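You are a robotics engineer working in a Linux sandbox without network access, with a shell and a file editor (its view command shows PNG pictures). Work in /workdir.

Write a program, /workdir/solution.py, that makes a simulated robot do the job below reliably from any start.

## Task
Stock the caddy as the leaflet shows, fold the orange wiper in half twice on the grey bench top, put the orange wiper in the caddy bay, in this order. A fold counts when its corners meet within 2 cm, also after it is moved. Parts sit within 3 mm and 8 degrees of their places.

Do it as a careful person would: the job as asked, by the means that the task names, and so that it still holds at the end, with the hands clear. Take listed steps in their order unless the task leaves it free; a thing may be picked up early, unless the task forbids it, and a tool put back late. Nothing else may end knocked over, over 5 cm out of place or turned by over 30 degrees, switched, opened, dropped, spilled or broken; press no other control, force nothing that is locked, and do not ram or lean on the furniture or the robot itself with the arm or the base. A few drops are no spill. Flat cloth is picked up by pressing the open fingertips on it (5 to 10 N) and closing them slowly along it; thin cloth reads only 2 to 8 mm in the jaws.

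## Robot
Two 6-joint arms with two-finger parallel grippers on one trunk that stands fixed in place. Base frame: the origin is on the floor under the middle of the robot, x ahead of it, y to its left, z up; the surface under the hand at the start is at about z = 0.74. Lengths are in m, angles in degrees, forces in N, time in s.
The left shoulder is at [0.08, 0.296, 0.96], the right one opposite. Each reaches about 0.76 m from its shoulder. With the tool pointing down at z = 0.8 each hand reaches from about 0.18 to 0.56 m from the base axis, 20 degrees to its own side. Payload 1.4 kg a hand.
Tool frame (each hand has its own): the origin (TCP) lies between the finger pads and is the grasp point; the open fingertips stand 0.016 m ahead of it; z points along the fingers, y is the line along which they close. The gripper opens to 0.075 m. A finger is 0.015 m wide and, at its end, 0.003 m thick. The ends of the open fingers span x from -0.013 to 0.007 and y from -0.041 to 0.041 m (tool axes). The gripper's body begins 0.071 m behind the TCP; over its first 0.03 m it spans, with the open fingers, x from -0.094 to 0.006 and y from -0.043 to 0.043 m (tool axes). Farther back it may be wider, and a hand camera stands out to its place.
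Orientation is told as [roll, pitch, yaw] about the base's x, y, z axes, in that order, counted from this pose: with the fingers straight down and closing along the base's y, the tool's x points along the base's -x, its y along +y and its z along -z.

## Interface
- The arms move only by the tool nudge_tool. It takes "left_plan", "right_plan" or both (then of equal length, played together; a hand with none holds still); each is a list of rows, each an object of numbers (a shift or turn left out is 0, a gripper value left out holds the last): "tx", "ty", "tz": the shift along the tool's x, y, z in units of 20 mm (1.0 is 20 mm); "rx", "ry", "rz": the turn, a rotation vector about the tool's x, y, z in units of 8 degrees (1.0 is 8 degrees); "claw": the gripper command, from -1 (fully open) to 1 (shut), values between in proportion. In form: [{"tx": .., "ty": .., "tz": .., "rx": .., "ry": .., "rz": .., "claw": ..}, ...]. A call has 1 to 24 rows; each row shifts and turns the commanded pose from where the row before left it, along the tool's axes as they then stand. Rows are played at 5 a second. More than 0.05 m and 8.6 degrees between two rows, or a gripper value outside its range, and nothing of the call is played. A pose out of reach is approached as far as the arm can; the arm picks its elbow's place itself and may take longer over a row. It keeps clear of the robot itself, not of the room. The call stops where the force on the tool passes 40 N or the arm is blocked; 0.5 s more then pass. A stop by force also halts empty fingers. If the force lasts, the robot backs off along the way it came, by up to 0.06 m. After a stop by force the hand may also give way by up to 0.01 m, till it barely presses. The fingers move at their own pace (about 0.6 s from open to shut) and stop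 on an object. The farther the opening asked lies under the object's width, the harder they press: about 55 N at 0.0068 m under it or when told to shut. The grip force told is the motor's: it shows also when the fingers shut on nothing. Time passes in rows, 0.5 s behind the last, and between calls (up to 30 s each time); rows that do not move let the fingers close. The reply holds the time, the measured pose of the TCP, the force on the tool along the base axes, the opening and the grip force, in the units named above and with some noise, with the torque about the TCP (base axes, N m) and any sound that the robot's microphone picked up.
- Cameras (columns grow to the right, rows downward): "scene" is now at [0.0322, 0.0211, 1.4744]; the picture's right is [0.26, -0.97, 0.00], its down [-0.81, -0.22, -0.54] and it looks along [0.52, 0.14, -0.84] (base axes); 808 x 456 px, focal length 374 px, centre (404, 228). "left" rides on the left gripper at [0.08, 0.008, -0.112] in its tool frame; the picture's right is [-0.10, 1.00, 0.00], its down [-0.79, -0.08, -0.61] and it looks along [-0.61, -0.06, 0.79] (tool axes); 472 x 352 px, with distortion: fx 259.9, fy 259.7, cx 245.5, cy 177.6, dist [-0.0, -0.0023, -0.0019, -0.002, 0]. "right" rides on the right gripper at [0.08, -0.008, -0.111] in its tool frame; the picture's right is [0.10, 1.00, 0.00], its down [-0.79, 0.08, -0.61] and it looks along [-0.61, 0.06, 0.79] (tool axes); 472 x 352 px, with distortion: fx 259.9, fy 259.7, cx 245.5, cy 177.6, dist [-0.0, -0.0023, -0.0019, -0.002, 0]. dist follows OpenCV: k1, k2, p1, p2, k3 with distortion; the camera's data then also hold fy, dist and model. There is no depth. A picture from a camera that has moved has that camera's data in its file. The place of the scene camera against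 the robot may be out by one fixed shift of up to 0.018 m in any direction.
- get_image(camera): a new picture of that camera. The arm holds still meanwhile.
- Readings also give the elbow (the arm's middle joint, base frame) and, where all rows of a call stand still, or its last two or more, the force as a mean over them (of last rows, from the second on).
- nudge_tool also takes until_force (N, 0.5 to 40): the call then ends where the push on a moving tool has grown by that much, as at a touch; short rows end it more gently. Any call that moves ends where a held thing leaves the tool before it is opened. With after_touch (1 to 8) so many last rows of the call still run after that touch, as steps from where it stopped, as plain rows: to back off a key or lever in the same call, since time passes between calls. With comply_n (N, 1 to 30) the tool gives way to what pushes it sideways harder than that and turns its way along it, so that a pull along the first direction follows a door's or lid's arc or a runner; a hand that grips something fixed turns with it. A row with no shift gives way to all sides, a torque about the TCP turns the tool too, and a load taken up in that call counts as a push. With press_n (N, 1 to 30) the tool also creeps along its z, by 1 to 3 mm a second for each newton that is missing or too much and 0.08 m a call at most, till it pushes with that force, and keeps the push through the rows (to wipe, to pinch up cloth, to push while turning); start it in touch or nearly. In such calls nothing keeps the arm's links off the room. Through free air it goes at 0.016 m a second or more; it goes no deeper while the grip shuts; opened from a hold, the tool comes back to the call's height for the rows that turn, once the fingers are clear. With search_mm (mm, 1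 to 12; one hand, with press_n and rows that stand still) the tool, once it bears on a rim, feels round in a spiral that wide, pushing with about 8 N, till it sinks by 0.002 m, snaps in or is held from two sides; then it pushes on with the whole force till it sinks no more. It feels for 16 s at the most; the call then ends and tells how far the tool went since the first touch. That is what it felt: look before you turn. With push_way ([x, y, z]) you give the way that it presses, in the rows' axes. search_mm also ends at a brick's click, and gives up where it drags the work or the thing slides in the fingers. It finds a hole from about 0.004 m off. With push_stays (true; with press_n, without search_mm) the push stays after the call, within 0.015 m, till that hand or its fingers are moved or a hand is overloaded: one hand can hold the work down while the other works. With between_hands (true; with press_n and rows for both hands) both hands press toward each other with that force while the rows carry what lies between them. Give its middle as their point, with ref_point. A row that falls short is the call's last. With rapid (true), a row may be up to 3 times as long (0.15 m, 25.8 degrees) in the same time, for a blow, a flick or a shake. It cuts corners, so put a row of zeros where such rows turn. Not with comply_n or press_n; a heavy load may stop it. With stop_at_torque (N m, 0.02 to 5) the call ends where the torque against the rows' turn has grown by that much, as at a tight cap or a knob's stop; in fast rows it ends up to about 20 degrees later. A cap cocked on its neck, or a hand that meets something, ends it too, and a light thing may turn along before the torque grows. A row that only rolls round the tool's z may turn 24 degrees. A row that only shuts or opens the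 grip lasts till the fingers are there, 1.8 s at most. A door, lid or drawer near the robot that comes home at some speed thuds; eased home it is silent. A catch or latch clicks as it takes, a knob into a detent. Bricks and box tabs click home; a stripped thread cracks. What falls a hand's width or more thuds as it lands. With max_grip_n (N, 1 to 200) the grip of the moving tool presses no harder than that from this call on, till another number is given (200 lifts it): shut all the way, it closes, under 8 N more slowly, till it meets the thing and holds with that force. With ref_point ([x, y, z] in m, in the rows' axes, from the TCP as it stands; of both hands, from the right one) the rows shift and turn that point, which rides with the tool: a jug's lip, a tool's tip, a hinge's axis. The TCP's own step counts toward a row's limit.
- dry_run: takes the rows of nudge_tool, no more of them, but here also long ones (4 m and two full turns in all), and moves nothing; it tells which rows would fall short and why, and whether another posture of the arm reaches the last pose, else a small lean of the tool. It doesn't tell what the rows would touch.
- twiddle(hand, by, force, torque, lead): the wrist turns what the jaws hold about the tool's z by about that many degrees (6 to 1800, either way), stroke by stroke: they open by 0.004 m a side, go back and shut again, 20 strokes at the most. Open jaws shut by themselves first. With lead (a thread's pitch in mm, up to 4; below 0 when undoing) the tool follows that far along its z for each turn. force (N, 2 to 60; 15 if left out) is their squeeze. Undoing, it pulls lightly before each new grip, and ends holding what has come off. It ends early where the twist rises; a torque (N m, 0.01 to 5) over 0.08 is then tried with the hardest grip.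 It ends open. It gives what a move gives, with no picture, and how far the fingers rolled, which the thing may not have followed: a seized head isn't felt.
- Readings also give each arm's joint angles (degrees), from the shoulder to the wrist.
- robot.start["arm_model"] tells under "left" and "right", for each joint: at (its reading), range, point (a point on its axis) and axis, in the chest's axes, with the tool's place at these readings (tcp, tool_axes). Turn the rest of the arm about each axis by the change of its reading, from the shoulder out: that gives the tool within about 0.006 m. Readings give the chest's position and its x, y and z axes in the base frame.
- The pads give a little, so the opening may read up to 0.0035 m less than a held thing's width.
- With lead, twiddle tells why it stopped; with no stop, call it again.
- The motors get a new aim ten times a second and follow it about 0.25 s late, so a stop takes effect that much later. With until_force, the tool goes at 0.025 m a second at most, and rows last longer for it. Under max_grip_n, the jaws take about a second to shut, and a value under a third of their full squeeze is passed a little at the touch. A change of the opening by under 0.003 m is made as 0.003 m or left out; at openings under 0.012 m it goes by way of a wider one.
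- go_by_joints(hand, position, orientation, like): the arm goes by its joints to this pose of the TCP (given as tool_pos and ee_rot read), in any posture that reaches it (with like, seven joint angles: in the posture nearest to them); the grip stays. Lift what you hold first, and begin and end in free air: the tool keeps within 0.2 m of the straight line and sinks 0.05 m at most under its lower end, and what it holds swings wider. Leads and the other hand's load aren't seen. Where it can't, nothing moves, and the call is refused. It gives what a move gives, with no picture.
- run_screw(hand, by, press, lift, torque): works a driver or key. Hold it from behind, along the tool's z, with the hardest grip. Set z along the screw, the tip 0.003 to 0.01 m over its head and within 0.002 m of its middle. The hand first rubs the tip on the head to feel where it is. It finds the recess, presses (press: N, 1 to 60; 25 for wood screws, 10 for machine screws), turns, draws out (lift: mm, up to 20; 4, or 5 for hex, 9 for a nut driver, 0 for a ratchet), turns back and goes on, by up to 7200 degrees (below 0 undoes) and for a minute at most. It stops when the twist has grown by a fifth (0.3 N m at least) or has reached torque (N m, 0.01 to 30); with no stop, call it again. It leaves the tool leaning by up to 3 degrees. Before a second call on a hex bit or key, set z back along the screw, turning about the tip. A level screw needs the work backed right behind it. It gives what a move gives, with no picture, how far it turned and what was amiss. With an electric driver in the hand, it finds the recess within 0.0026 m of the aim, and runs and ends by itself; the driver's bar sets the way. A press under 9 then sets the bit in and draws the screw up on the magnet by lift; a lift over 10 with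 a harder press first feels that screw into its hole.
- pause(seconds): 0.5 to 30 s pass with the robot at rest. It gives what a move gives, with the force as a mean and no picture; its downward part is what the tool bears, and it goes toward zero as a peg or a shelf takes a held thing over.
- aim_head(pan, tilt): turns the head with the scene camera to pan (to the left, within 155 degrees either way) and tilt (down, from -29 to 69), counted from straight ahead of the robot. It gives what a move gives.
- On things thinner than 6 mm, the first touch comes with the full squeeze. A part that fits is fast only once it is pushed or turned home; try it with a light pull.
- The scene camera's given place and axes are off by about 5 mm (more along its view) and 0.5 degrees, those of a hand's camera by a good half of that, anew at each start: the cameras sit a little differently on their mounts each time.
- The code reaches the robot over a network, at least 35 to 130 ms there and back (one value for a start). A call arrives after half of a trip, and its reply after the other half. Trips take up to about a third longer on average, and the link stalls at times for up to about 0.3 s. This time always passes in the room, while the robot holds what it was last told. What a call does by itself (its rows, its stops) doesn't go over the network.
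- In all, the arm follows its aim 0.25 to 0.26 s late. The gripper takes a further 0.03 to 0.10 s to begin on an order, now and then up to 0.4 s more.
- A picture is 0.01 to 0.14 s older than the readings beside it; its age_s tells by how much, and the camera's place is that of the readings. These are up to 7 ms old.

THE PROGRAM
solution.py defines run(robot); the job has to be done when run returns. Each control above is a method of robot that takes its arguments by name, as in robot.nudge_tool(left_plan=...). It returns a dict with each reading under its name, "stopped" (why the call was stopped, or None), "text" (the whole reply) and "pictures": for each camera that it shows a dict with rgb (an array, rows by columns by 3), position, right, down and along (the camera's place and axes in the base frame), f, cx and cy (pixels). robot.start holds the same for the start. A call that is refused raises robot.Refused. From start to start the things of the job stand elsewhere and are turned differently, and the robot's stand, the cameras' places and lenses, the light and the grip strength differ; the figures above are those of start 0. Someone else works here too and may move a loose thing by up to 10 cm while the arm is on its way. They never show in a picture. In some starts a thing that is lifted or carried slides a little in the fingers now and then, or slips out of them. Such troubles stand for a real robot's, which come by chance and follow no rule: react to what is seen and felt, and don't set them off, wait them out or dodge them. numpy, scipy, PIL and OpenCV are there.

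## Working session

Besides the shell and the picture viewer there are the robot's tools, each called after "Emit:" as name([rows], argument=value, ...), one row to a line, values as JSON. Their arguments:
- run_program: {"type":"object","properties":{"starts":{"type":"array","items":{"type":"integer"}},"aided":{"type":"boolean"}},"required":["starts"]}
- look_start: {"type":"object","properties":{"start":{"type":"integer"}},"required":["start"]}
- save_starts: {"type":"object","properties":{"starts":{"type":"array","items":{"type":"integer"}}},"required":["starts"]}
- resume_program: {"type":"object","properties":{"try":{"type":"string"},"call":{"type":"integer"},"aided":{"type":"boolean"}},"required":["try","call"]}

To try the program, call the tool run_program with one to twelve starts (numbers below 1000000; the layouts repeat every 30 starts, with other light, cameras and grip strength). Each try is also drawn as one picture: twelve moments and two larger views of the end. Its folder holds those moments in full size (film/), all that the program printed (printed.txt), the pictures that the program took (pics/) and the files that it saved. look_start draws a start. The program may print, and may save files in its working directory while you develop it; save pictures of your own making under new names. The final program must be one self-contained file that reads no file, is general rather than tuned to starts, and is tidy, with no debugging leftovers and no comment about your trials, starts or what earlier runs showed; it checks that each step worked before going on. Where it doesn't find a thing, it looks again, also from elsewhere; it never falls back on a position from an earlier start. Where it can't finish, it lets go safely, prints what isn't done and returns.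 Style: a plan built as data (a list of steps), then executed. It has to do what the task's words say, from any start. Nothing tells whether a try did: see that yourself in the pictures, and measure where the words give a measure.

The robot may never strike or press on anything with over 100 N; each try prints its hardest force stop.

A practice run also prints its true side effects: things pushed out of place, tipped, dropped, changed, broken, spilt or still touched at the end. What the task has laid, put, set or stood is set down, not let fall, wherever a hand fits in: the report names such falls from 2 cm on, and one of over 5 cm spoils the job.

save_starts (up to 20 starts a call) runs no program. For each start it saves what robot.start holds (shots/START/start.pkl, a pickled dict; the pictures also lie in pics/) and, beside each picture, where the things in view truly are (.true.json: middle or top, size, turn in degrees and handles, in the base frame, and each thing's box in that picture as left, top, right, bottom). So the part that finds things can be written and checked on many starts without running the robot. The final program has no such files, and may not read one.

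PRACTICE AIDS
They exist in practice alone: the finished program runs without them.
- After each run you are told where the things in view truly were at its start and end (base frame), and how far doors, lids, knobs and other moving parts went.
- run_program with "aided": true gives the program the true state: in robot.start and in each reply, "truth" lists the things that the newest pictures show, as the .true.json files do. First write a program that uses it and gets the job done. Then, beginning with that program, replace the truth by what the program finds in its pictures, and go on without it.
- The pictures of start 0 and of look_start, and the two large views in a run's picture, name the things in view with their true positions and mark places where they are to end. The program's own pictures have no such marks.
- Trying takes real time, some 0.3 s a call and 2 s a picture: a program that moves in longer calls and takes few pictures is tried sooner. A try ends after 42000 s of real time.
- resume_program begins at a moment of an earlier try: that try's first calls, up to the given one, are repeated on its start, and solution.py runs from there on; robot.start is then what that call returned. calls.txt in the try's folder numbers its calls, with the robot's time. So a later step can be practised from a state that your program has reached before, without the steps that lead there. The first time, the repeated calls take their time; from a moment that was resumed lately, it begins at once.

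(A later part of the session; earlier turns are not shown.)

View /workdir/view/v.png

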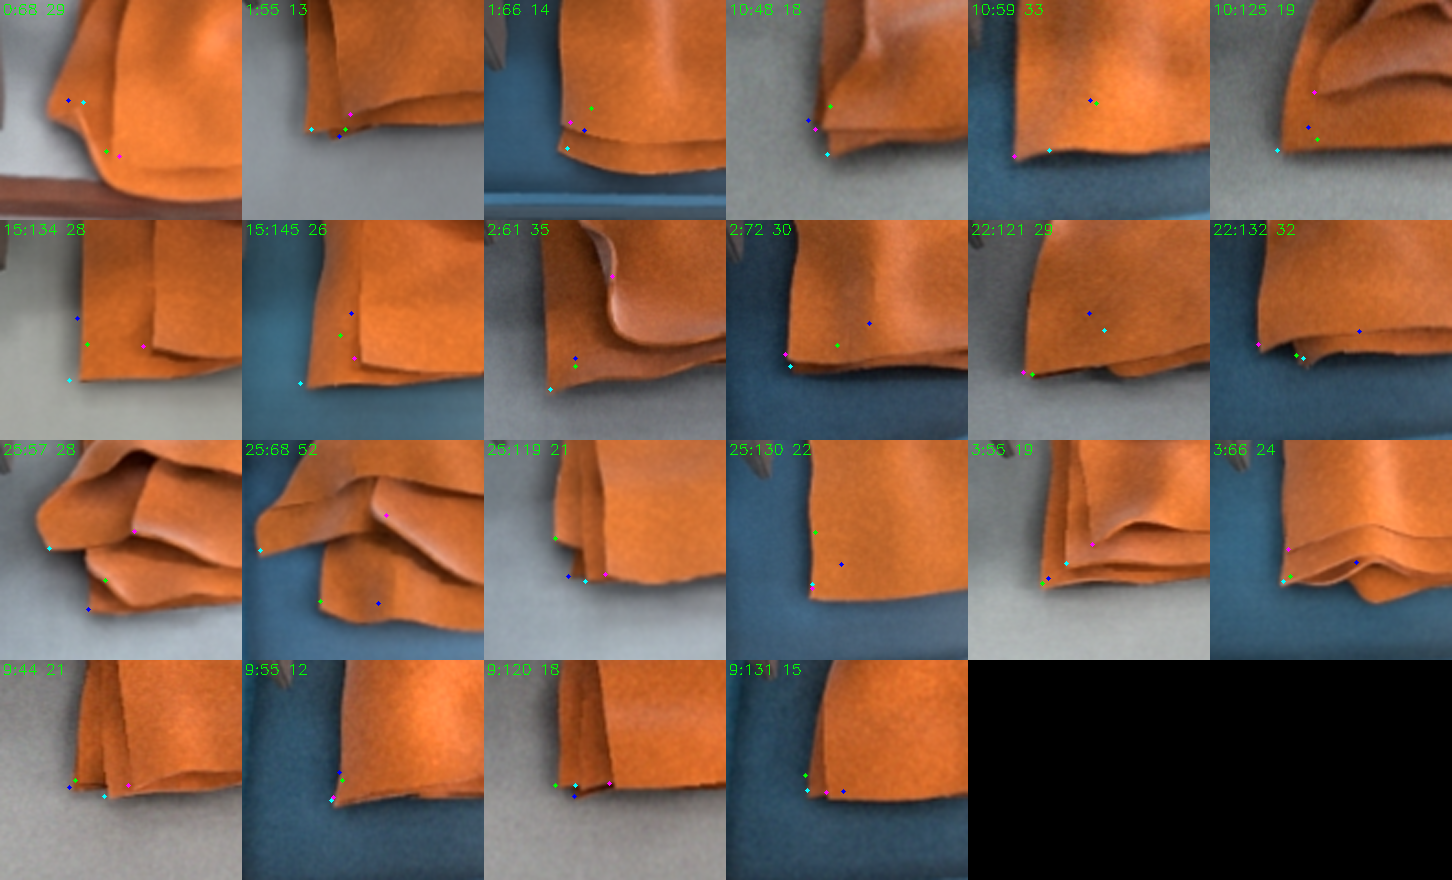

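```bash
cd /workdir/dev; cat e4.py; cd ../runs; for R in $(ls -d 14[89]_* 15?_* 16[0-7]_*| sort -n); do echo "$R $(date -r $R/log.txt +%H:%M) $(grep -c . $R/log.txt)"; done | tr '\n' ';'; grep -h -E "\] (ST )?(G|gather|variant|\()" 15[0-9]_*/log.txt | sed -E 's/^\[[0-9]+s (c[0-9]+) t[0-9.]+\] (ST )?//' | cut -c1-150 | head -30
```

```text
def run(robot):
    global MOST_ROLL
    variants,ids=ARGS
    rig,caddy=dev_setup(robot,False); _D.ids=ids; _D.tag='x'; rig.look('scene'); room=dev_room(caddy,rig.arms)
    o=look_over(rig,room); edge=side_edge(o,'left'); hand='left'
    for depth,rise,weight,MOST_ROLL,back in variants:
        GATHERS[4]=(depth,rise,weight)
        pinch = gather(edge.corners["left"] + 0.018 * edge.along, edge.inward, edge.along, 4)
        holds = choose_holds(room, {hand: [pinch]}, rig.arms[other(hand)].balls)
        hover_over(rig, room, holds, 0.04)
        seen = sight_corner(rig, hand, edge); ST(f'taking {depth,rise,weight,MOST_ROLL,back}')
        hold = close_on(rig, {hand: holds[hand].moved(pose_of(seen.middle - edge.middle))})[hand]
        axes, tip, edge = {hand: rolled(hold.axes, 30)}, hold.pinch.at(0), seen
        stays_behind(rig.look(hand), edge); tip=tip+back*edge.inward
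        lead_wiper(rig, room, {hand: [tip + 0.025 * UP, tip + 0.012 * UP]}, axes, stiffness=hinged(edge.along))
        slip_off(rig, hand, 0.035)
    rig.look('left'); ST('end')
148_start0 00:19 23;149_start0 00:33 39;150_start0 00:36 40;151_start0 00:41 37;152_start0 01:35 64;153_start0 01:39 10;154_start0 01:41 22;155_start0 01:42 23;156_start0 01:54 63;157_start0 02:08 37;158_start0 02:26 32;159_start0 02:33 32;160_start0 02:38 49;161_start0 02:41 24;162_start0 03:16 35;163_start0 03:19 35;164_start0 03:22 26;165_start0 03:27 22;166_start0 03:32 25;167_start0 03:38 28;('cap', 'slip') -> 7 (6,6,2) (-2,4,3) (-1,0,8) all 11
('cap', 'drag') -> 13 (0,4,2) (-10,4,4) (-5,3,6) all 11
('low', 'flat') -> 20 (7,16,2) (-2,15,5) (9,16,7) all 20
('short', 'rub') -> 26 (8,12,-1) (-1,4,9) (14,7,15) all 22
```

```bash
cd /workdir/runs; for R in 152 157; do echo == $R; grep -h -E "\] (ST|closed|BEHIND)" ${R}_*/log.txt | sed -E 's/^\[[0-9]+s (c[0-9]+) t[0-9.]+\] (ST )?//' | cut -c1-110 | head -24; done; cd ../dev; cat regrip.py | head -50; cat src/40_room.py
```

```text
== 152
start (4,6,0) (-2,-6,3) (1,-4,5) all 14
closed [0.003]
closed (5,-19,36) (2,-20,39) (4,-20,43) all 48
CATCH cap missed 1 [-61.   6.   9.  13.]
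down (8,-16,18) (5,-15,21) (7,-14,25) all 29
open (12,-13,20) (13,-11,24) (-1,-13,24) all 29
('cap', 'slip') -> 7 (6,6,2) (-2,4,3) (-1,0,8) all 11
closed [0.0032]
closed (8,-25,19) (-5,-19,34) (-8,-30,37) all 48
CATCH cap missed 1 [-45.   0.  15.  19.]
down (9,-21,6) (-4,-9,17) (-7,-20,26) all 34
open (13,-12,22) (-2,-7,29) (-2,-8,30) all 31
('cap', 'drag') -> 13 (0,4,2) (-10,4,4) (-5,3,6) all 11
closed [0.0037]
closed (4,2,10) (-4,6,21) (-2,0,22) all 22
CATCH low missed 0 [ 6. 15. 26. 28.]
hang (5,5,8) (-3,14,18) (0,9,21) all 23
down (5,6,7) (-3,15,15) (0,12,19) all 22
open (7,6,13) (-4,7,20) (0,5,22) all 23
('low', 'flat') -> 20 (7,16,2) (-2,15,5) (9,16,7) all 20
closed [0.0032]
closed (11,-10,25) (4,-2,30) (10,-7,42) all 44
CATCH short missed 1 [-47.   2.   6.  19.]
down (13,-13,11) (5,-4,12) (13,-5,26) all 29
== 157
x (5,6,1) (7,13,-1) (2,4,5) all 15
taking (0.056, 0.0065, 5, 0.3, 0) (5,6,1) (7,13,-1) (2,4,5) all 15
closed [0.0073]
BEHIND 4 0.0 [ 7. 26. 31. 35.]
down (1,-23,6) (3,-19,11) (3,-16,15) all 24
taking (0.056, 0.0065, 5, 0.3, 0) (0,5,-3) (-4,6,-2) (-4,5,2) all 7
closed [0.0065]
BEHIND 8 0.0 [32. 40. 43. 46.]
down (0,4,8) (2,14,9) (4,16,11) all 20
taking (0.05, 0.0065, 5, 0.3, 0) (0,9,12) (-2,9,15) (1,6,21) all 22
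closed [0.0085]
BEHIND 12 0.0 [23. 36. 42. 50.]
down (-1,1,14) (1,11,18) (4,13,25) all 28
taking (0.064, 0.0065, 5, 0.3, 0) (-1,2,0) (-2,8,6) (0,5,11) all 12
closed [0.0095]
BEHIND 16 0.0 [25. 44. 62. 67.]
down (4,11,15) (6,12,34) (6,14,38) all 41
end (-1,4,1) (-4,8,13) (1,7,15) all 17
GV={'old':dict(roll=0.54,rise=0.0086,weight=4.5,depth=0.038),'cap':dict(roll=0.2,rise=0.0086,weight=6.0,depth=0.038),
    'low':dict(roll=0.24,rise=0.0055,weight=7.0,depth=0.038),'deep':dict(roll=0.2,rise=0.0086,weight=6.0,depth=0.048),'short':dict(roll=0.24,rise=0.0086,weight=6.0,depth=0.030)}
def regrip(rig,room,o,gv,rv,gap=0.018,bay=False):
    global MOST_ROLL
    g=GV[gv]; MOST_ROLL=g['roll']; GATHER_DEPTH[4]=g['depth']
    try:
        edge=side_edge(o,'left')
        pinch=replace(gather(edge.corners['left']+gap*edge.along,edge.inward,edge.along,4),rise=g['rise'],weight=g['weight'])
        pinch.place[2]=BENCH_Z+g['rise']*0.43
        holds=choose_holds(room,{'left':[pinch]},rig.arms['right'].balls); hover_over(rig,room,holds,0.04)
        seen=sight_corner(rig,'left',edge); dbg_stack(seen)
        got=pinch_up(rig,{'left':holds['left'].moved(pose_of(seen.middle-edge.middle))})
    finally: MOST_ROLL=0.54
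    ST('closed'); axes=holds['left'].axes; here=tips(rig)['left']
    lead_wiper(rig,room,{'left':[here+0.03*UP+0.01*edge.inward]},{'left':rolled(axes,20)},rest=2) if got else None
    rig.look('left'); c=W('_'); miss=int((c[:,2]<tips(rig)['left'][2]-0.03).sum()) if got else 4; dbg('ST CATCH',gv,'missed',miss,np.round(1e3*(c[_D.ids,2]-tips(rig)['left'][2])))
    if miss:
        if got: lead_wiper(rig,room,{'left':[at_height(here,BENCH_Z+0.014)]},{'left':rolled(axes,35)})
        slip_off(rig,'left',0.035); return False
    gap=(got['left'].pinch.at(0)-seen.corners['left'])@edge.along
    corner=at_height(carry(room.caddy,BAY_MIDDLE+[-HALF_SIDE/2,HALF_SIDE/2,0]),BAY_Z) if bay else working_corner(room)+[0.02,-0.025,-0.002]
    place=Hem.running(corner,heading_of(room.caddy[:3,0]),HALF_SIDE,mirrored=True)
    roll={'slip':35,'drag':15,'flat':55,'rub':35}[rv]
    upright=turn_about_z(heading_of(place.along)-heading_of(edge.along))[:3,:3]@axes
    track=place.corners['left']+gap*place.along+(np.array(INTO_BAY)+[g['depth']-0.038,0,0])@[place.inward,UP,place.along]
    carry_wiper(rig,room,{'left':track[0]},{'left':rolled(upright,20)},stiffness=hinged(place.along))
    rig.look('scene'); ST('hang')
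    lead_wiper(rig,room,{'left':track[1:]},{'left':rolled(upright,roll)},stiffness=hinged(place.along),step=0.02)
    if rv=='drag':
        touch_down(rig,{'left':at_tip(at_height(track[-1],corner[2]+0.005),rig.arms['left'].pose[:3,:3])},{'left':3.0}); open_along(rig,-place.inward,3.0,0.046,['left'])
    else: slip_off(rig,'left',{'slip':0.035,'flat':0.016,'rub':0.010}[rv])
    return True
def dbg_stack(edge):
    c=W('_'); dbg_save('stack',view=_D.n-1,all=c[_D.ids],corner=edge.corners['left'],ways=np.array([edge.along,edge.inward]))
def flip(rig,room,o,gap=0.045,depth=0.036,short=0.023,rolls=(15,30,45),yaws=(0,0,0),leans=(0,0,0),high=0.0,opening=0.016,back=False):
    GATHER_DEPTH[2]=depth; goal=side_edge(o,'left'); start=side_edge(o,'right'); short+=depth-0.036
    axes,gap=take_edge(rig,room,'right',start,gap,2); here=tips(rig)['right']; done=[]
    for (stations,_),roll,yaw,lean in zip(FLIPPING,rolls,yaws,leans):
        st=np.array(stations); st=st+[short,0]+high*np.c_[(st[:,0]>0.16)*1.0,st[:,1]/0.098*(st[:,0]>0.05)]
        track=goal.corners['left']+(gap-OUTWARD)*goal.along+st@[goal.inward,UP]
        ax=Rotation.from_rotvec(-lean*level(90),degrees=True).as_matrix()@turn_about_z(yaw)[:3,:3]@rolled(axes,roll)
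        lead_wiper(rig,room,{'right':track},{'right':ax},stiffness=hinged(goal.along),step=0.02,rest=2); done+=list(track)
        if stations is not FLIPPING[-1][0]: goal=sight_corner(rig,'right',goal,0.03)
    rig.settle({'right':at_tip(track[-1],rig.arms['right'].pose[:3,:3])},within=0.003,tries=1)
    slip_off(rig,'right',opening)
def sweep(rig,room,o,z=0.013):
    edge=side_edge(o,'left'); P=lambda a,b,h:edge.corners['left']+a*edge.along+b*edge.inward+(h-0.002)*UP
    axes=tool_axes(50,25); way=[P(0.035,0.095,z),P(0.06,0.07,z),P(0.085,0.05,z+0.008),P(0.11,0.03,z+0.016),P(0.15,0.0,z+0.012),P(0.165,-0.01,0.06)]
    travel(rig,room,{'right':at_tip(way[0]+0.04*UP,axes)},jaws={'right':0.02}); rig.look('right')
    for part in (way[:2],way[2:4],way[4:]):
# ---------------------------------------------------------------- keeping clear

# Balls along an arm: shares of shoulder, elbow and the two wrist points, and the radius.
ARM_BALLS = np.array([(0, 1 - s, s, 0, 0.045) for s in np.linspace(0, 1.06, 6)] + [(0, 0, 0.3, 0.7, 0.042)])
WRIST_MOTOR = 0.055, 0.03
TRUNK = (-0.3, -0.44, 0.825), (0.166, 0.44, 0.94)
# The leaflet's frame stands in the middle of its lower edge and leans back with it.
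LEAFLET_LEAN, LEAFLET_BOX = 35.0, ((0, -0.215, -0.02), (0.3, 0.215, 0.33))
TWEAKS = np.array(list(product(range(-70, 71, 10), range(-70, 71, 10), (-30, 0, 30))), float)


def other(hand):
    return "left" if hand == "right" else "right"


def box_distance(points, low, high):
    outside = np.maximum(np.subtract(low, points), points - high)
    return np.linalg.norm(np.maximum(outside, 0), axis=-1) + np.minimum(outside.max(-1), 0)


def arm_balls(hand, points, axes, opening):
    """Middles and radii of balls that fill hand and arm at these tool points and axes."""
    balls = hand_balls(hand, opening)
    joints = arm_points(hand, solve_arm(hand, points, axes)[0])
    root, _, first, second = np.moveaxis(joints, -2, 0)
    motor = second + WRIST_MOTOR[0] * unit(np.cross(second - first, np.cross(UP, root - arm_root(hand))))
    middles = [points[..., None, :] + balls[:, :3] @ np.swapaxes(axes, -1, -2), ARM_BALLS[:, :4] @ joints, motor[..., None, :]]
    return np.concatenate(middles, -2), np.r_[balls[:, 3], ARM_BALLS[:, 4], WRIST_MOTOR[1]]


def balls_at(hand, pose, opening=0.04):
    return arm_balls(hand, pose[:3, 3], pose[:3, :3], opening)


def balls_apart(balls, others):
    """The least gap between an arm in many postures and the other one, with the berth that the robot keeps."""
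    (middles, radii), (other_middles, other_radii) = balls, others
    berth = np.select([radii > 0.04, radii > 0.025], [0.02, 0.008])
    gaps = (cdist(middles.reshape(-1, 3), other_middles) - other_radii - berth).min(1)
    return (gaps.reshape(middles.shape[:-1]) - radii - berth).min(-1)


@dataclass
class Room:
    """The arms, and what stands on and around the bench."""

    arms: dict
    caddy: np.ndarray
    front: float
    wall: float
    leaflet: np.ndarray
    parts: dict = field(default_factory=dict)
    held: Part = None
    last_hold: np.ndarray = field(default_factory=lambda: at_height(arm_root(PART_HAND) + 0.15 * level(0), BENCH_Z))
    just_surveyed: bool = True
    wiper: "Outline" = None
    goes: list = field(default_factory=list)
    trailed: float = None
    lowest: dict = field(default_factory=dict)

    def shift_caddy(self, caddy):
        self.caddy = caddy
        self.parts |= {kind: replace(part, foot=kind.seat(caddy).foot) for kind, part in self.parts.items() if part.seated}

    def floor(self, points):
        """The height of what lies under points: the bench, the bay's floor or the rest of the caddy."""
        local = carry(np.linalg.inv(self.caddy), points)[..., :2]
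        in_bay, on_caddy = (np.abs(local - BAY_MIDDLE[:2]) < BAY_HALF).all(-1), (np.abs(local) < CADDY_HALF).all(-1)
        return np.select([in_bay, on_caddy], [BAY_Z, DECK_Z], BENCH_Z)

    def distance(self, points, but=None):
        """How far points are from everything other than the bench top."""
        local = carry(np.linalg.inv(self.caddy), points)
        outer = box_distance(local, np.r_[-CADDY_HALF, 0], np.r_[CADDY_HALF, RIM_Z])
        bay = box_distance(local - BAY_MIDDLE, (-BAY_HALF, -BAY_HALF, 0), (BAY_HALF, BAY_HALF, 2))
        gaps = [np.maximum(outer, -bay), self.wall - points[..., 1], box_distance(points, *TRUNK),
                box_distance(carry(np.linalg.inv(self.leaflet), points), *LEAFLET_BOX)]
        return np.min(gaps + [part.distance(points) for kind, part in self.parts.items() if kind != but], 0)

    def clearance(self, balls, but=None):
        """The least gap that balls leave; the fingers' small ones may come down to the bench."""
        middles, radii = balls
        above = np.where(radii > 0.0075, middles[..., 2] - BENCH_Z, np.inf)
        return (np.minimum(self.distance(middles, but), above) - radii).min(-1)


def crowding(gaps, wanted):
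    """A cost that is nothing at the wanted gap and steep toward no gap."""
    return 30 * (np.maximum(wanted - gaps, 0) / wanted) ** 2 + 300 * (gaps < 0.15 * wanted)


def plan_track(room, hand, wishes, others, opening, free_end, berth, stiffness):
    """Poses that keep the wished fingertip places, turned as little as reach and clearance need.

    The first wish is where the hand is; others lists the other arm's balls at each wish.
    stiffness tells how much a turn about each of the base's axes counts.
    """
    arm, balls = room.arms[hand], [balls_at(hand, wish, opening) for wish in wishes[1:]]
    if (all(arm.reaches(wish[:3, 3], wish[:3, :3], 0.012 + 0.016 * free_end) for wish in wishes[1:])
            and min(map(room.clearance, balls)) > 0.02 + berth and min(map(balls_apart, balls, others[1:])) > 0.035 + 2 * berth):
        return wishes[1:]
    turns = Rotation.from_rotvec(TWEAKS, degrees=True).as_matrix()
    changes = cdist(TWEAKS, TWEAKS, "sqeuclidean") / 20**2
    sizes = TWEAKS**2 @ stiffness / 35**2
    total, layers = np.where(sizes > 0, np.inf, 0), []
    for wish, beside in zip(wishes[1:], others[1:]):
        axes = turns @ wish[:3, :3]
        points = tip_of(wish) - tip_in(axes)
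        fits, spare = arm.reaches(points, axes), arm.leeway(points, axes)[0]
        costs = sizes + 2000 + 5000 * np.maximum(0.012 - spare, 0)
        if fits.any():
            balls = arm_balls(hand, points[fits], axes[fits], opening)
            costs[fits] = (sizes[fits] + crowding(room.clearance(balls), 0.02 + berth)
                           + crowding(balls_apart(balls, beside) - 0.01, 0.025 + 2 * berth))
        through = total[:, None] + changes
        layers.append((through.argmin(0), points, axes))
        total = through.min(0) + costs
    choice, track = (total + 300 * np.maximum(0.028 - spare, 0)).argmin() if free_end else sizes.argmin(), []
    dbg('track', hand, len(wishes), round(total[choice], 1))  #dbg
    for before, points, axes in reversed(layers):
        track.insert(0, pose_of(points[choice], axes[choice]))
        choice = before[choice]
    return track


def plan_tracks(rig, room, wishes, jaws, *how):
    """Tracks for one hand or both through equally many wished poses."""
    count = len(next(iter(wishes.values())))
    tracks = {hand: [arm.pose] + list(wishes.get(hand, [arm.pose] * count)) for hand, arm in rig.arms.items()}
    for hand in wishes:
        beside = [balls_at(other(hand), pose) for pose in tracks[other(hand)]]
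        widest = max(rig.arms[hand].opening, jaws.get(hand, 0))
        tracks[hand][1:] = plan_track(room, hand, tracks[hand], beside, widest, *how)
    balls = {hand: [balls_at(hand, pose, rig.arms[hand].opening) for pose in track] for hand, track in tracks.items()}
    for gaps in [list(map(balls_apart, *balls.values()))] + [list(map(room.clearance, balls[hand])) for hand in wishes]:
        if min(gaps) < min(gaps[0] - 0.003, 0.0):
            dbg('gaps', np.round(gaps, 3))  #dbg
            raise Trouble("there is no free way for the arms")
    return {hand: tracks[hand][1:] for hand in wishes}


def follow(rig, room, wishes, free_end=True, stiffness=(1, 1, 1), **options):
    """Take hands through wished poses; where the robot refuses a posture, go on with a wider berth."""
    for berth in (0.0, 0.015, 0.03):
        tracks = plan_tracks(rig, room, wishes, options.get("jaws", {}), free_end, berth, stiffness)
        stopped = rig.move(tracks, **options)
        if stopped != "out of reach":
            break
        done = np.argmin(sum(cdist([tip_of(pose) for pose in way], [tip_of(rig.arms[hand].pose)])
                             for hand, way in wishes.items()))
        wishes = {hand: way[done:] for hand, way in wishes.items()}
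    if stopped or max(gap(rig.arms[hand].pose, track[-1])[0] for hand, track in tracks.items()) > 0.045:
        raise Trouble(f"a move was cut short ({stopped or 'out of reach'})")


def heading_for(hand, pose):
    """The tool's heading if it were stood upright, counted from the way that its arm points."""
    x, z = pose[:3, 0], pose[:3, 2]
    radial = heading_of(pose[:3, 3] - arm_root(hand))
    return radial + wrapped(heading_of(-x - x[2] / (1 - z[2]) * (z - UP)) - radial)


def turning(hand, start, end, share):
    """Axes part of the way between two poses, going round by the side that the wrist allows."""
    first, last = heading_for(hand, start), heading_for(hand, end)
    untwisted = blend(start @ turn_about_z(first), end @ turn_about_z(last), share)
    return (untwisted @ turn_about_z(-first - share * (last - first)))[:3, :3]


def tip_in(axes):
    """The point between the fingertips' rear edges, at the height of their lowest point, from the TCP."""
    return axes @ (FINGER_END + [0.007, 0, 0]) - UP * 0.015 * np.maximum(axes[..., 2:, 0], 0)


def tip_of(pose):
    return pose[:3, 3] + tip_in(pose[:3, :3])


def at_tip(tip, axes):
    return pose_of(tip - tip_in(axes), axes)


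def arch(hand, start, end, height, count=8):
    """Wished poses that rise to a height, cross over and come down."""
    first, last = tip_of(start), tip_of(end)
    tops = [at_height(tip, max(tip[2], height)) for tip in (first, last)]
    shares = np.linspace(0, 1, count - 1)
    return [at_tip(tops[0] + share * (tops[1] - tops[0]), turning(hand, start, end, share)) for share in shares] + [end]


def travel(rig, room, goals, height=BENCH_Z + 0.13, **options):
    """Take hands to poses: over an arch of a height, or directly where they are close by."""
    gaps = np.array([gap(rig.arms[hand].pose, goal) for hand, goal in goals.items()])
    close_by = (gaps < (0.06, 50)).all()
    ways = {hand: arch(hand, rig.arms[hand].pose, goal, 0 if close_by else height, 3 if close_by else 8) for hand, goal in goals.items()}
    follow(rig, room, ways, free_end=False, **options)
```

```bash
cd /workdir/dev; grep -n "max_grip_n\|^SIDE" src/*.py | head; sed -n 1,30p src_bak168/66_folding.py | grep -A3 INTO_BAY; cat > e20lib.py <<'EOF'
def inj(rig,hand,tag):
    rig.look(hand); c=W('_')[_D.ids]; P=rig.arms[hand].pose; t=tip_of(P); k=range(4) if hand=='left' else (2,3)
    dbg('ST',tag,'v',_D.n-1,round(1e3*rig.arms[hand].opening,1),*[fmt(-(c[i]-t)@P[:3,:3]) for i in k])
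def take2(rig,room,hand,edge,inset,plies,pin=0.13,keep=0.025,grip=2,roll=30,pinw=12,high=0.03):
    helper=other(hand); pinch = gather(edge.corners["left"] + inset * edge.along, edge.inward, edge.along, plies)
    spot=edge.corners['left']+max(inset,0.02)*edge.along+pin*edge.inward
    pose=at_tip(spot,rolled(tool_axes(heading_of(edge.along),0),40*SIDE[helper]))
    holds = choose_holds(room, {hand: [pinch]}, balls_at(helper,pose,0))
    travel(rig,room,{helper:shifted(pose,0.03*UP),hand:shifted(holds[hand].pose(),0.04*UP)},jaws={helper:0,hand:pinch.opening})
    seen = sight_corner(rig, hand, edge)
    touch_down(rig,{helper:pose},{helper:pinw})
    hold = close_on(rig, {hand: holds[hand].moved(pose_of(seen.middle - edge.middle))})[hand]
    inj(rig,hand,'closed')
    tip=hold.pinch.at(0); at=tips(rig)[helper]; length=(at-seen.corners['left'])@seen.inward-keep
    end=at_height(tip+((at-tip)@seen.inward-np.sqrt(length**2-high**2))*seen.inward,at[2]+high)
    rig.shift({hand:0*UP},jaws={hand:0},max_grip_n=grip,rest=3)
    goal=at_tip(end,rolled(hold.axes,roll*SIDE[hand]))
    rig.move({hand:[at_tip((tips(rig)[hand]+end)/2,rolled(hold.axes,roll*SIDE[hand]/2)),goal]},step=0.012)
    rig.settle({hand:goal},within=0.002,tries=2)
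    dbg('ST pulled',fmt(tips(rig)[hand]-end),'pin moved',fmt(tips(rig)[helper]-at),_D.last[hand+'_grip_force'])
    rig.shift({hand:0*UP},jaws={hand:0},max_grip_n=200,rest=2)
    inj(rig,hand,'stroked')
    lift_off(rig,{helper:pinw},0.04); park(rig,room,[helper])
    return hold.axes, (tip - seen.corners["left"]) @ seen.along
def fold2(rig,room,outline,gapc=0.03,depth=0.036,way=None,opening=0.016,stroke=None):
    GATHERS[2]=(depth,)+GATHERS[2][1:]
    goal = side_edge(outline, "left"); way=way or FLIPPING; a=(rig, room, "right", side_edge(outline, "right"), gapc, 2)
    axes, inset = take_edge(*a) if stroke is None else take2(*a,**stroke)
    for stations, angles in way:
        track = goal.corners["left"] + (inset + CREEP) * goal.along + np.array(stations) @ [goal.inward, UP]
        lead_wiper(rig, room, {"right": track}, {"right": rolled(axes, *angles)}, stiffness=hinged(goal.along), step=0.02, rest=2)
        if stations is not way[-1][0]: goal = sight_corner(rig, "right", goal, 0.03)
    rig.settle({"right": at_tip(track[-1], rig.arms["right"].pose[:3, :3])}, within=0.003, tries=1); inj(rig,'right','over')
    slip_off(rig, "right", opening); rig.look('right'); return look_over(rig,room)
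def relay(rig,room,outline,bay=False,gapc=0.018,depth=0.06,end=0.02,low=0.014,roll=30,opening=0.03,**stroke):
    GATHERS[4]=(depth,)+GATHERS[4][1:]
    edge = side_edge(Outline(outline.view, z=room.floor(outline.middle) + 0.002), "left")
    axes, ins = take2(rig, room, "left", edge, gapc, 4,**stroke)
    corner = at_height(carry(room.caddy, BAY_MIDDLE + [-HALF_SIDE / 2, HALF_SIDE / 2, 0]), BAY_Z) if bay else at_height(working_corner(room)+[0.01,-0.02,0],BENCH_Z)
    place = Hem.running(corner, heading_of(room.caddy[:3, 0]), HALF_SIDE, mirrored=True)
    axes = rolled(axes, 0, heading_of(place.along) - heading_of(edge.along)); d=end-0.04
    way=[([(0.15, 0.2, 0.1)], (20, 0, 0)),
            ([(0.15, 0.155, 0.1), (0.14, 0.13, 0.09), (0.12+d/4, 0.106, 0.072), (0.098+d/2, 0.082, 0.052), (0.076+0.7*d, 0.058, 0.034)], (30, 5, 0)),
            ([(0.056+0.9*d, 0.036, 0.016), (end, low, 0)], (roll, 0, 0))]
    for stations, angles in way:
        track = place.corners["left"] + ins * place.along + np.array(stations) @ [place.inward, UP, place.along]
        if stations is way[0][0]: carry_wiper(rig, room, {"left": track[0]}, {"left": rolled(axes, *angles)}, stiffness=hinged(place.along))
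        else: lead_wiper(rig, room, {"left": track}, {"left": rolled(axes, *angles)}, stiffness=hinged(place.along), step=0.02)
    slip_off(rig,'left',opening); rig.look('left')
    o=look_over(rig,room); dbg('ST frame',_D.n-1,np.round(1e3*(o.frame-corner)[:,:2]).tolist()); return o
EOF
cat e20lib.py > e20.py; cat >> e20.py <<'EOF'
def run(robot):
    rig,caddy=dev_setup(robot,False); rig.look('scene'); room=dev_room(caddy,rig.arms); _D.ids=IDS; _D.tag='flat'
    f,rs=ARGS; o=look_over(rig,room)
    if f is not None: o=fold2(rig,room,o,**f)
    for a in rs: dbg('ST ---',a); o=relay(rig,room,o,**a)
EOF
python3 X.py e20.py 'dict(gapc=0.03,depth=0.05,stroke={}),[{}]' 145_start0 142
```

```text
src/10_arm.py:3:SIDE = {"left": 1.0, "right": -1.0}
src/50_stocking.py:206:    set_jaws(rig, SHUT, max_grip_n=PART_GRIP)
src/50_stocking.py:305:        set_jaws(rig, SHUT, max_grip_n=PART_GRIP)
src/50_stocking.py:319:    set_jaws(rig, FULL_OPENING, max_grip_n=200)
src/64_spreading.py:3:SIDE_GAP = 0.04
INTO_BAY = [([(0.15, 0.19, 0.1)], (20, 0, 0)),
            ([(0.15, 0.145, 0.1), (0.14, 0.122, 0.09), (0.12, 0.1, 0.072), (0.098, 0.078, 0.052), (0.076, 0.056, 0.034)], (30, 5, 0)),
            ([(0.056, 0.036, 0.016), (0.04, 0.018, 0)], (30, 0, 0))]
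END_GAP, CREEP, STOW_GAP = 0.03, 0.005, 0.018
```

Emit:
resume_program(try="192_start0", call=142, aided=true)

```text
start 0: the program ran to its end; ended at 347 s after 63 calls; force stops 0; side effects: none; picture: runs/193_start0/film.png
truly, at the start (base frame, m): spirit bottle middle [0.304, 0.44, 0.778], turned 89.0 degrees; grease pot middle [0.709, 0.355, 0.764], turned -65.0 degrees; polish bottle middle [0.298, 0.344, 0.774], turned 88.0 degrees; swab tube middle [0.407, 0.429, 0.78], turned 78.0 degrees; brass brush middle [0.587, 0.288, 0.781], turned -69.0 degrees; go gauge middle [0.465, 0.403, 0.773], turned -94.0 degrees; loupe middle [0.537, 0.34, 0.761], turned -34.0 degrees; no-go gauge middle [0.393, 0.343, 0.773], turned -64.0 degrees; bristle brush middle [0.352, 0.333, 0.781], turned -68.0 degrees; orange wiper middle [0.424, -0.151, 0.764], its own corners [[0.425, -0.152, 0.741], [0.429, -0.251, 0.747], [0.478, -0.137, 0.753], [0.371, -0.069, 0.741]], 18% lying open; grey bench top top [0.598, -0.06, 0.74], turned -90.0 degrees; caddy bay top [0.398, 0.155, 0.744], turned -90.0 degrees; care caddy middle [0.448, 0.155, 0.752], turned -90.0 degrees
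truly, at the end (base frame, m): oil bottle middle [0.612, 0.344, 0.784], turned -157.0 degrees; spirit bottle middle [0.304, 0.44, 0.778], turned 89.0 degrees; grease pot middle [0.709, 0.355, 0.764], turned -65.0 degrees; polish bottle middle [0.298, 0.344, 0.774], turned 88.0 degrees; swab tube middle [0.407, 0.429, 0.78], turned 78.0 degrees; brass brush middle [0.587, 0.288, 0.781], turned -69.0 degrees; go gauge middle [0.465, 0.403, 0.773], turned -94.0 degrees; loupe middle [0.537, 0.34, 0.761], turned -34.0 degrees; no-go gauge middle [0.393, 0.343, 0.773], turned -64.0 degrees; bristle brush middle [0.352, 0.333, 0.781], turned -68.0 degrees; orange wiper middle [0.374, -0.093, 0.753], its own corners [[0.274, -0.037, 0.743], [0.365, -0.063, 0.743], [0.29, -0.046, 0.744], [0.285, -0.026, 0.741]], 27% lying open; grey bench top top [0.598, -0.06, 0.74], turned -90.0 degrees; caddy bay top [0.398, 0.155, 0.744], turned -90.0 degrees
```

```bash
cd /workdir/dev; ./E.sh 1; tail -5 ../runs/$(ls ../runs | sort -n | tail -1)/log.txt | cut -c1-200
```

```text
== 193_start0
c2 flat L (3,3,0) R (6,5,0)
c13 closed v 4 5.0 (-1,-6,31) (-20,2,8)
c17 pulled (0,2,1) pin moved (0,-0,0) 5.7
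c19 stroked v 5 3.7 (-3,-10,29) (-20,-3,4)
c28 over v 8 3.5 (-4,-10,27) (-20,1,3)
c29 down (2,2,1) (24,-2,26) (7,-22,10) all 35
c34 flat (2,2,0) (8,14,-1) (-4,-3,4) all 21
c34 --- {}
c46 closed v 14 5.0 (-17,-40,-10) (-10,-1,12) (-11,-7,10) (-7,11,45)
c50 pulled (-2,-3,1) pin moved (4,3,-0) 5.4
c52 stroked v 15 4.5 (-13,-26,-16) (-11,3,4) (-11,-3,4) (-11,16,32)
c58 down (-71,21,15) (-71,26,12) (-72,25,47) all 90
c63 flat (-75,17,1) (-80,37,-2) (-91,26,0) all 95
c63 frame 18 [[41.0, -174.0], [194.0, -127.0], [110.0, 17.0], [-19.0, -19.0]]
[350s c63 t346.7] # flat 0.0237 view 18
[350s c63 t346.7] wiper # flat [[0.274, -0.037, 0.743], [0.365, -0.063, 0.743], [0.29, -0.046, 0.744], [0.285, -0.026, 0.741]] 0.27 0.781 sides [0.016 0.095 0.077 0.021]
[350s c63 t346.7] # flat fold1 err [0.0157 0.0769] all 0.0946
[350s c63 t346.7] ST flat (-75,17,1) (-80,37,-2) (-91,26,0) all 95
[350s c63 t346.7] ST frame 18 [[41.0, -174.0], [194.0, -127.0], [110.0, 17.0], [-19.0, -19.0]]
```

```bash
cd /workdir/dev; cat > jaw.py <<'EOF'
"""jaw.py cols RUN:n,n : hand pictures cropped round the fingertips"""
import sys,glob
from lib import *
ims=[]
for a in sys.argv[2:]:
    R,ns=a.split(':'); fs=sorted(glob.glob(f'../runs/{R}_*/v*.pkl' if R.isdigit() else f'../runs/{R}/v*.pkl'))
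    for n in ns.split(','):
        v=load_view(fs[int(n)]); c=v.project(np.array(v.truth['orange wiper']['own_corners'])); m=v.project(tip_of(v.tool))+[0,-10]; S=2.0
        im=cv2.resize(cv2.getRectSubPix(v.rgb,(180,130),tuple(map(float,m)))[::-1,::-1],None,fx=S,fy=S,interpolation=cv2.INTER_CUBIC); im=np.clip(im*1.15,0,255).astype(np.uint8)[...,::-1].copy()
        for k,p in enumerate((m-c+[90,65])*S): cv2.circle(im,tuple(int(x) for x in p),2,[(255,0,0),(0,255,0),(255,255,0),(255,0,255)][k],-1)
        cv2.putText(im,f'{R}:{n}',(2,14),0,0.5,(0,255,0)); ims.append(im)
n=int(sys.argv[1]); ims+=[ims[0]*0]*(-len(ims)%n)
cv2.imwrite('../view/v.png',np.vstack([np.hstack(ims[k:k+n]) for k in range(0,len(ims),n)]))
EOF
python3 jaw.py 4 193:2,4,5,10,12,14,15,17
```

```text
(no output)
```

View /workdir/view/v.png

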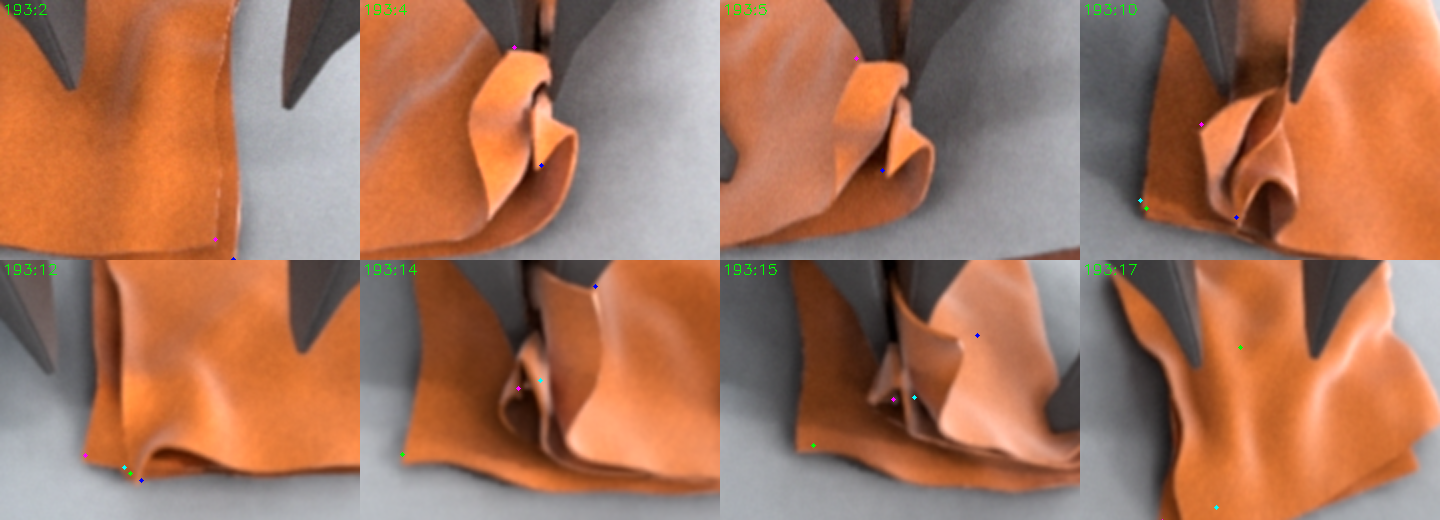

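```bash
cd /workdir/dev; python3 build.py; cat > a6.py <<'EOF'
"""corner patches with truth, for tuning the ply detector"""
import glob,pickle
from lib import *
from a2 import items
it=[dict(i,kind=2,others=[i['low']]) for i in items()]
for f in sorted(glob.glob('../runs/*/s*_stack.pkl')):
    d=pickle.load(open(f,'rb')); R=f.split('/')[2]
    if 'top' not in d: continue
    vf=glob.glob(f'../runs/{R}/v{d["view"]:03d}_*')
    it.append(dict(R=R,n=d['view'],h='left',vf=vf[0],corner=at_height(d['corner'],d['top'][2]),ways=d['ways'],top=d['all'][3],low=d['all'][0],others=list(d['all'][:3]),kind=4))
for f in sorted(glob.glob('../runs/147*/s*_plies.pkl')):
    d=pickle.load(open(f,'rb')); R=f.split('/')[2]
    if len(d['views'])!=1: continue
    hem=Hem(d['hem']); n=d['views']['left']
    it.append(dict(R=R,n=n,h='left',vf=glob.glob(f'../runs/{R}/v{n:03d}_*')[0],corner=d['hem']['left'],ways=np.array([hem.inward,hem.along]),top=d['all'][3],low=d['all'][0],others=list(d['all'][:3]),kind=4))
out=[]
for i in it:
    v=load_view(i['vf']); places=i['corner']+PLY_CHART.points(0)[...,:2]@i['ways']; px=v.project(places)
    app=lambda p:(v.eye+(p-v.eye)*(i['corner'][2]-v.eye[2])/(p[2]-v.eye[2])-i['corner'])@i['ways'].T
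    i['a']=app(i['top']); i['ao']=[app(p) for p in i['others']]
    if not (-0.025<i['a'][0]<0.07 and -0.025<i['a'][1]<0.05) or max(np.linalg.norm(i['top']-p) for p in i['others'])>0.075: continue
    try: i['cov']=v.sample(px,blurred(wiper_cover(v),0.5))
    except Trouble: continue
    i['hidden']=cover(v,grow=3,arms=False)(places); i['rgb']=v.sample(px); out.append(i)
pickle.dump(out,open('patches.pkl','wb')); print(len(out),sum(i['kind']==4 for i in out))
EOF
python3 a6.py; cat > a7.py <<'EOF'
import pickle,sys
from lib import *
it=pickle.load(open('patches.pkl','rb')); OFF=PLY_CHART.points(0)[...,:2]
for i in it:
    i['cloth']=largest_patch(ndimage.binary_fill_holes(i['cov']>0.5)&~i['hidden']); i['depth']=ndimage.distance_transform_edt(i['cloth']|i['hidden']); i['shade']=np.log(i['rgb'][...,0]+20)
it=[i for i in it if i['cloth'].sum()>1500]
def old(i,STEP=0.01,RIM=0.08,DEPTH=0.12):
    cloth,hidden,depth,shade=i['cloth'],i['hidden'],i['depth'],i['shade']
    scores = -DEPTH * np.cumsum(cloth, 1)
    for turned in (np.asarray, np.transpose):
        slope = ndimage.gaussian_filter(turned(shade), (1.1, 3.0), order=(1, 0))
        sharp = np.clip((slope - ndimage.median_filter(slope, (9, 1))) / STEP, 0, 1) - 0.6
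        gains = np.select([turned(hidden), turned(depth) > 3.5, turned(depth) > 0], [0, sharp, RIM - 0.02 * (turned(depth) - 1)], -1)
        scores = scores + turned(best_runs(gains))
    return OFF[cloth][scores[cloth].argmax()]
def tile(i,t,S=1.7):
    im=np.clip(cv2.resize(i['rgb'],None,fx=S,fy=S,interpolation=cv2.INTER_CUBIC)*1.2,0,255).astype(np.uint8)[...,::-1].copy()
    def dot(p,c,r=2): cv2.circle(im,tuple(int(x*S) for x in PLY_CHART.cells(p)[::-1]),r,c,-1 if r<4 else 1)
    [dot(p,(0,255,0)) for p in i['ao']]; dot(i['a'],(255,0,0),3); dot(t,(255,255,255),5)
    im=im[::-1].copy(); cv2.putText(im,f"{i['R'].replace('start','')}:{i['n']}{i['h'][0]}{i['kind']}",(2,12),0,0.42,(0,255,255)); return im
def sheet(sel,n=7):
    ims=[tile(*s) for s in sel]; ims+=[ims[0]*0]*(-len(ims)%n)
    cv2.imwrite('../view/v.png',np.vstack([np.hstack(ims[k:k+n]) for k in range(0,len(ims),n)]))
def score(f,**k):
    t=[f(i,**k) for i in it]; e=np.array([np.linalg.norm(a-i['a']) for a,i in zip(t,it)]); K=np.array([i['kind'] for i in it])
    print(k,[(int((e[K==n]>0.008).sum()),int((K==n).sum()),round(1e3*np.median(e[K==n]),1)) for n in (2,4)]); return t,e
if __name__=='__main__':
    t,e=score(old); sheet([(i,a) for i,a,x in zip(it,t,e) if x>0.008 and i['kind']==4][:28])
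EOF
python3 a7.py
```

```text
480 78
{} [(65, 402, np.float64(2.9)), (43, 78, np.float64(10.2))]
```

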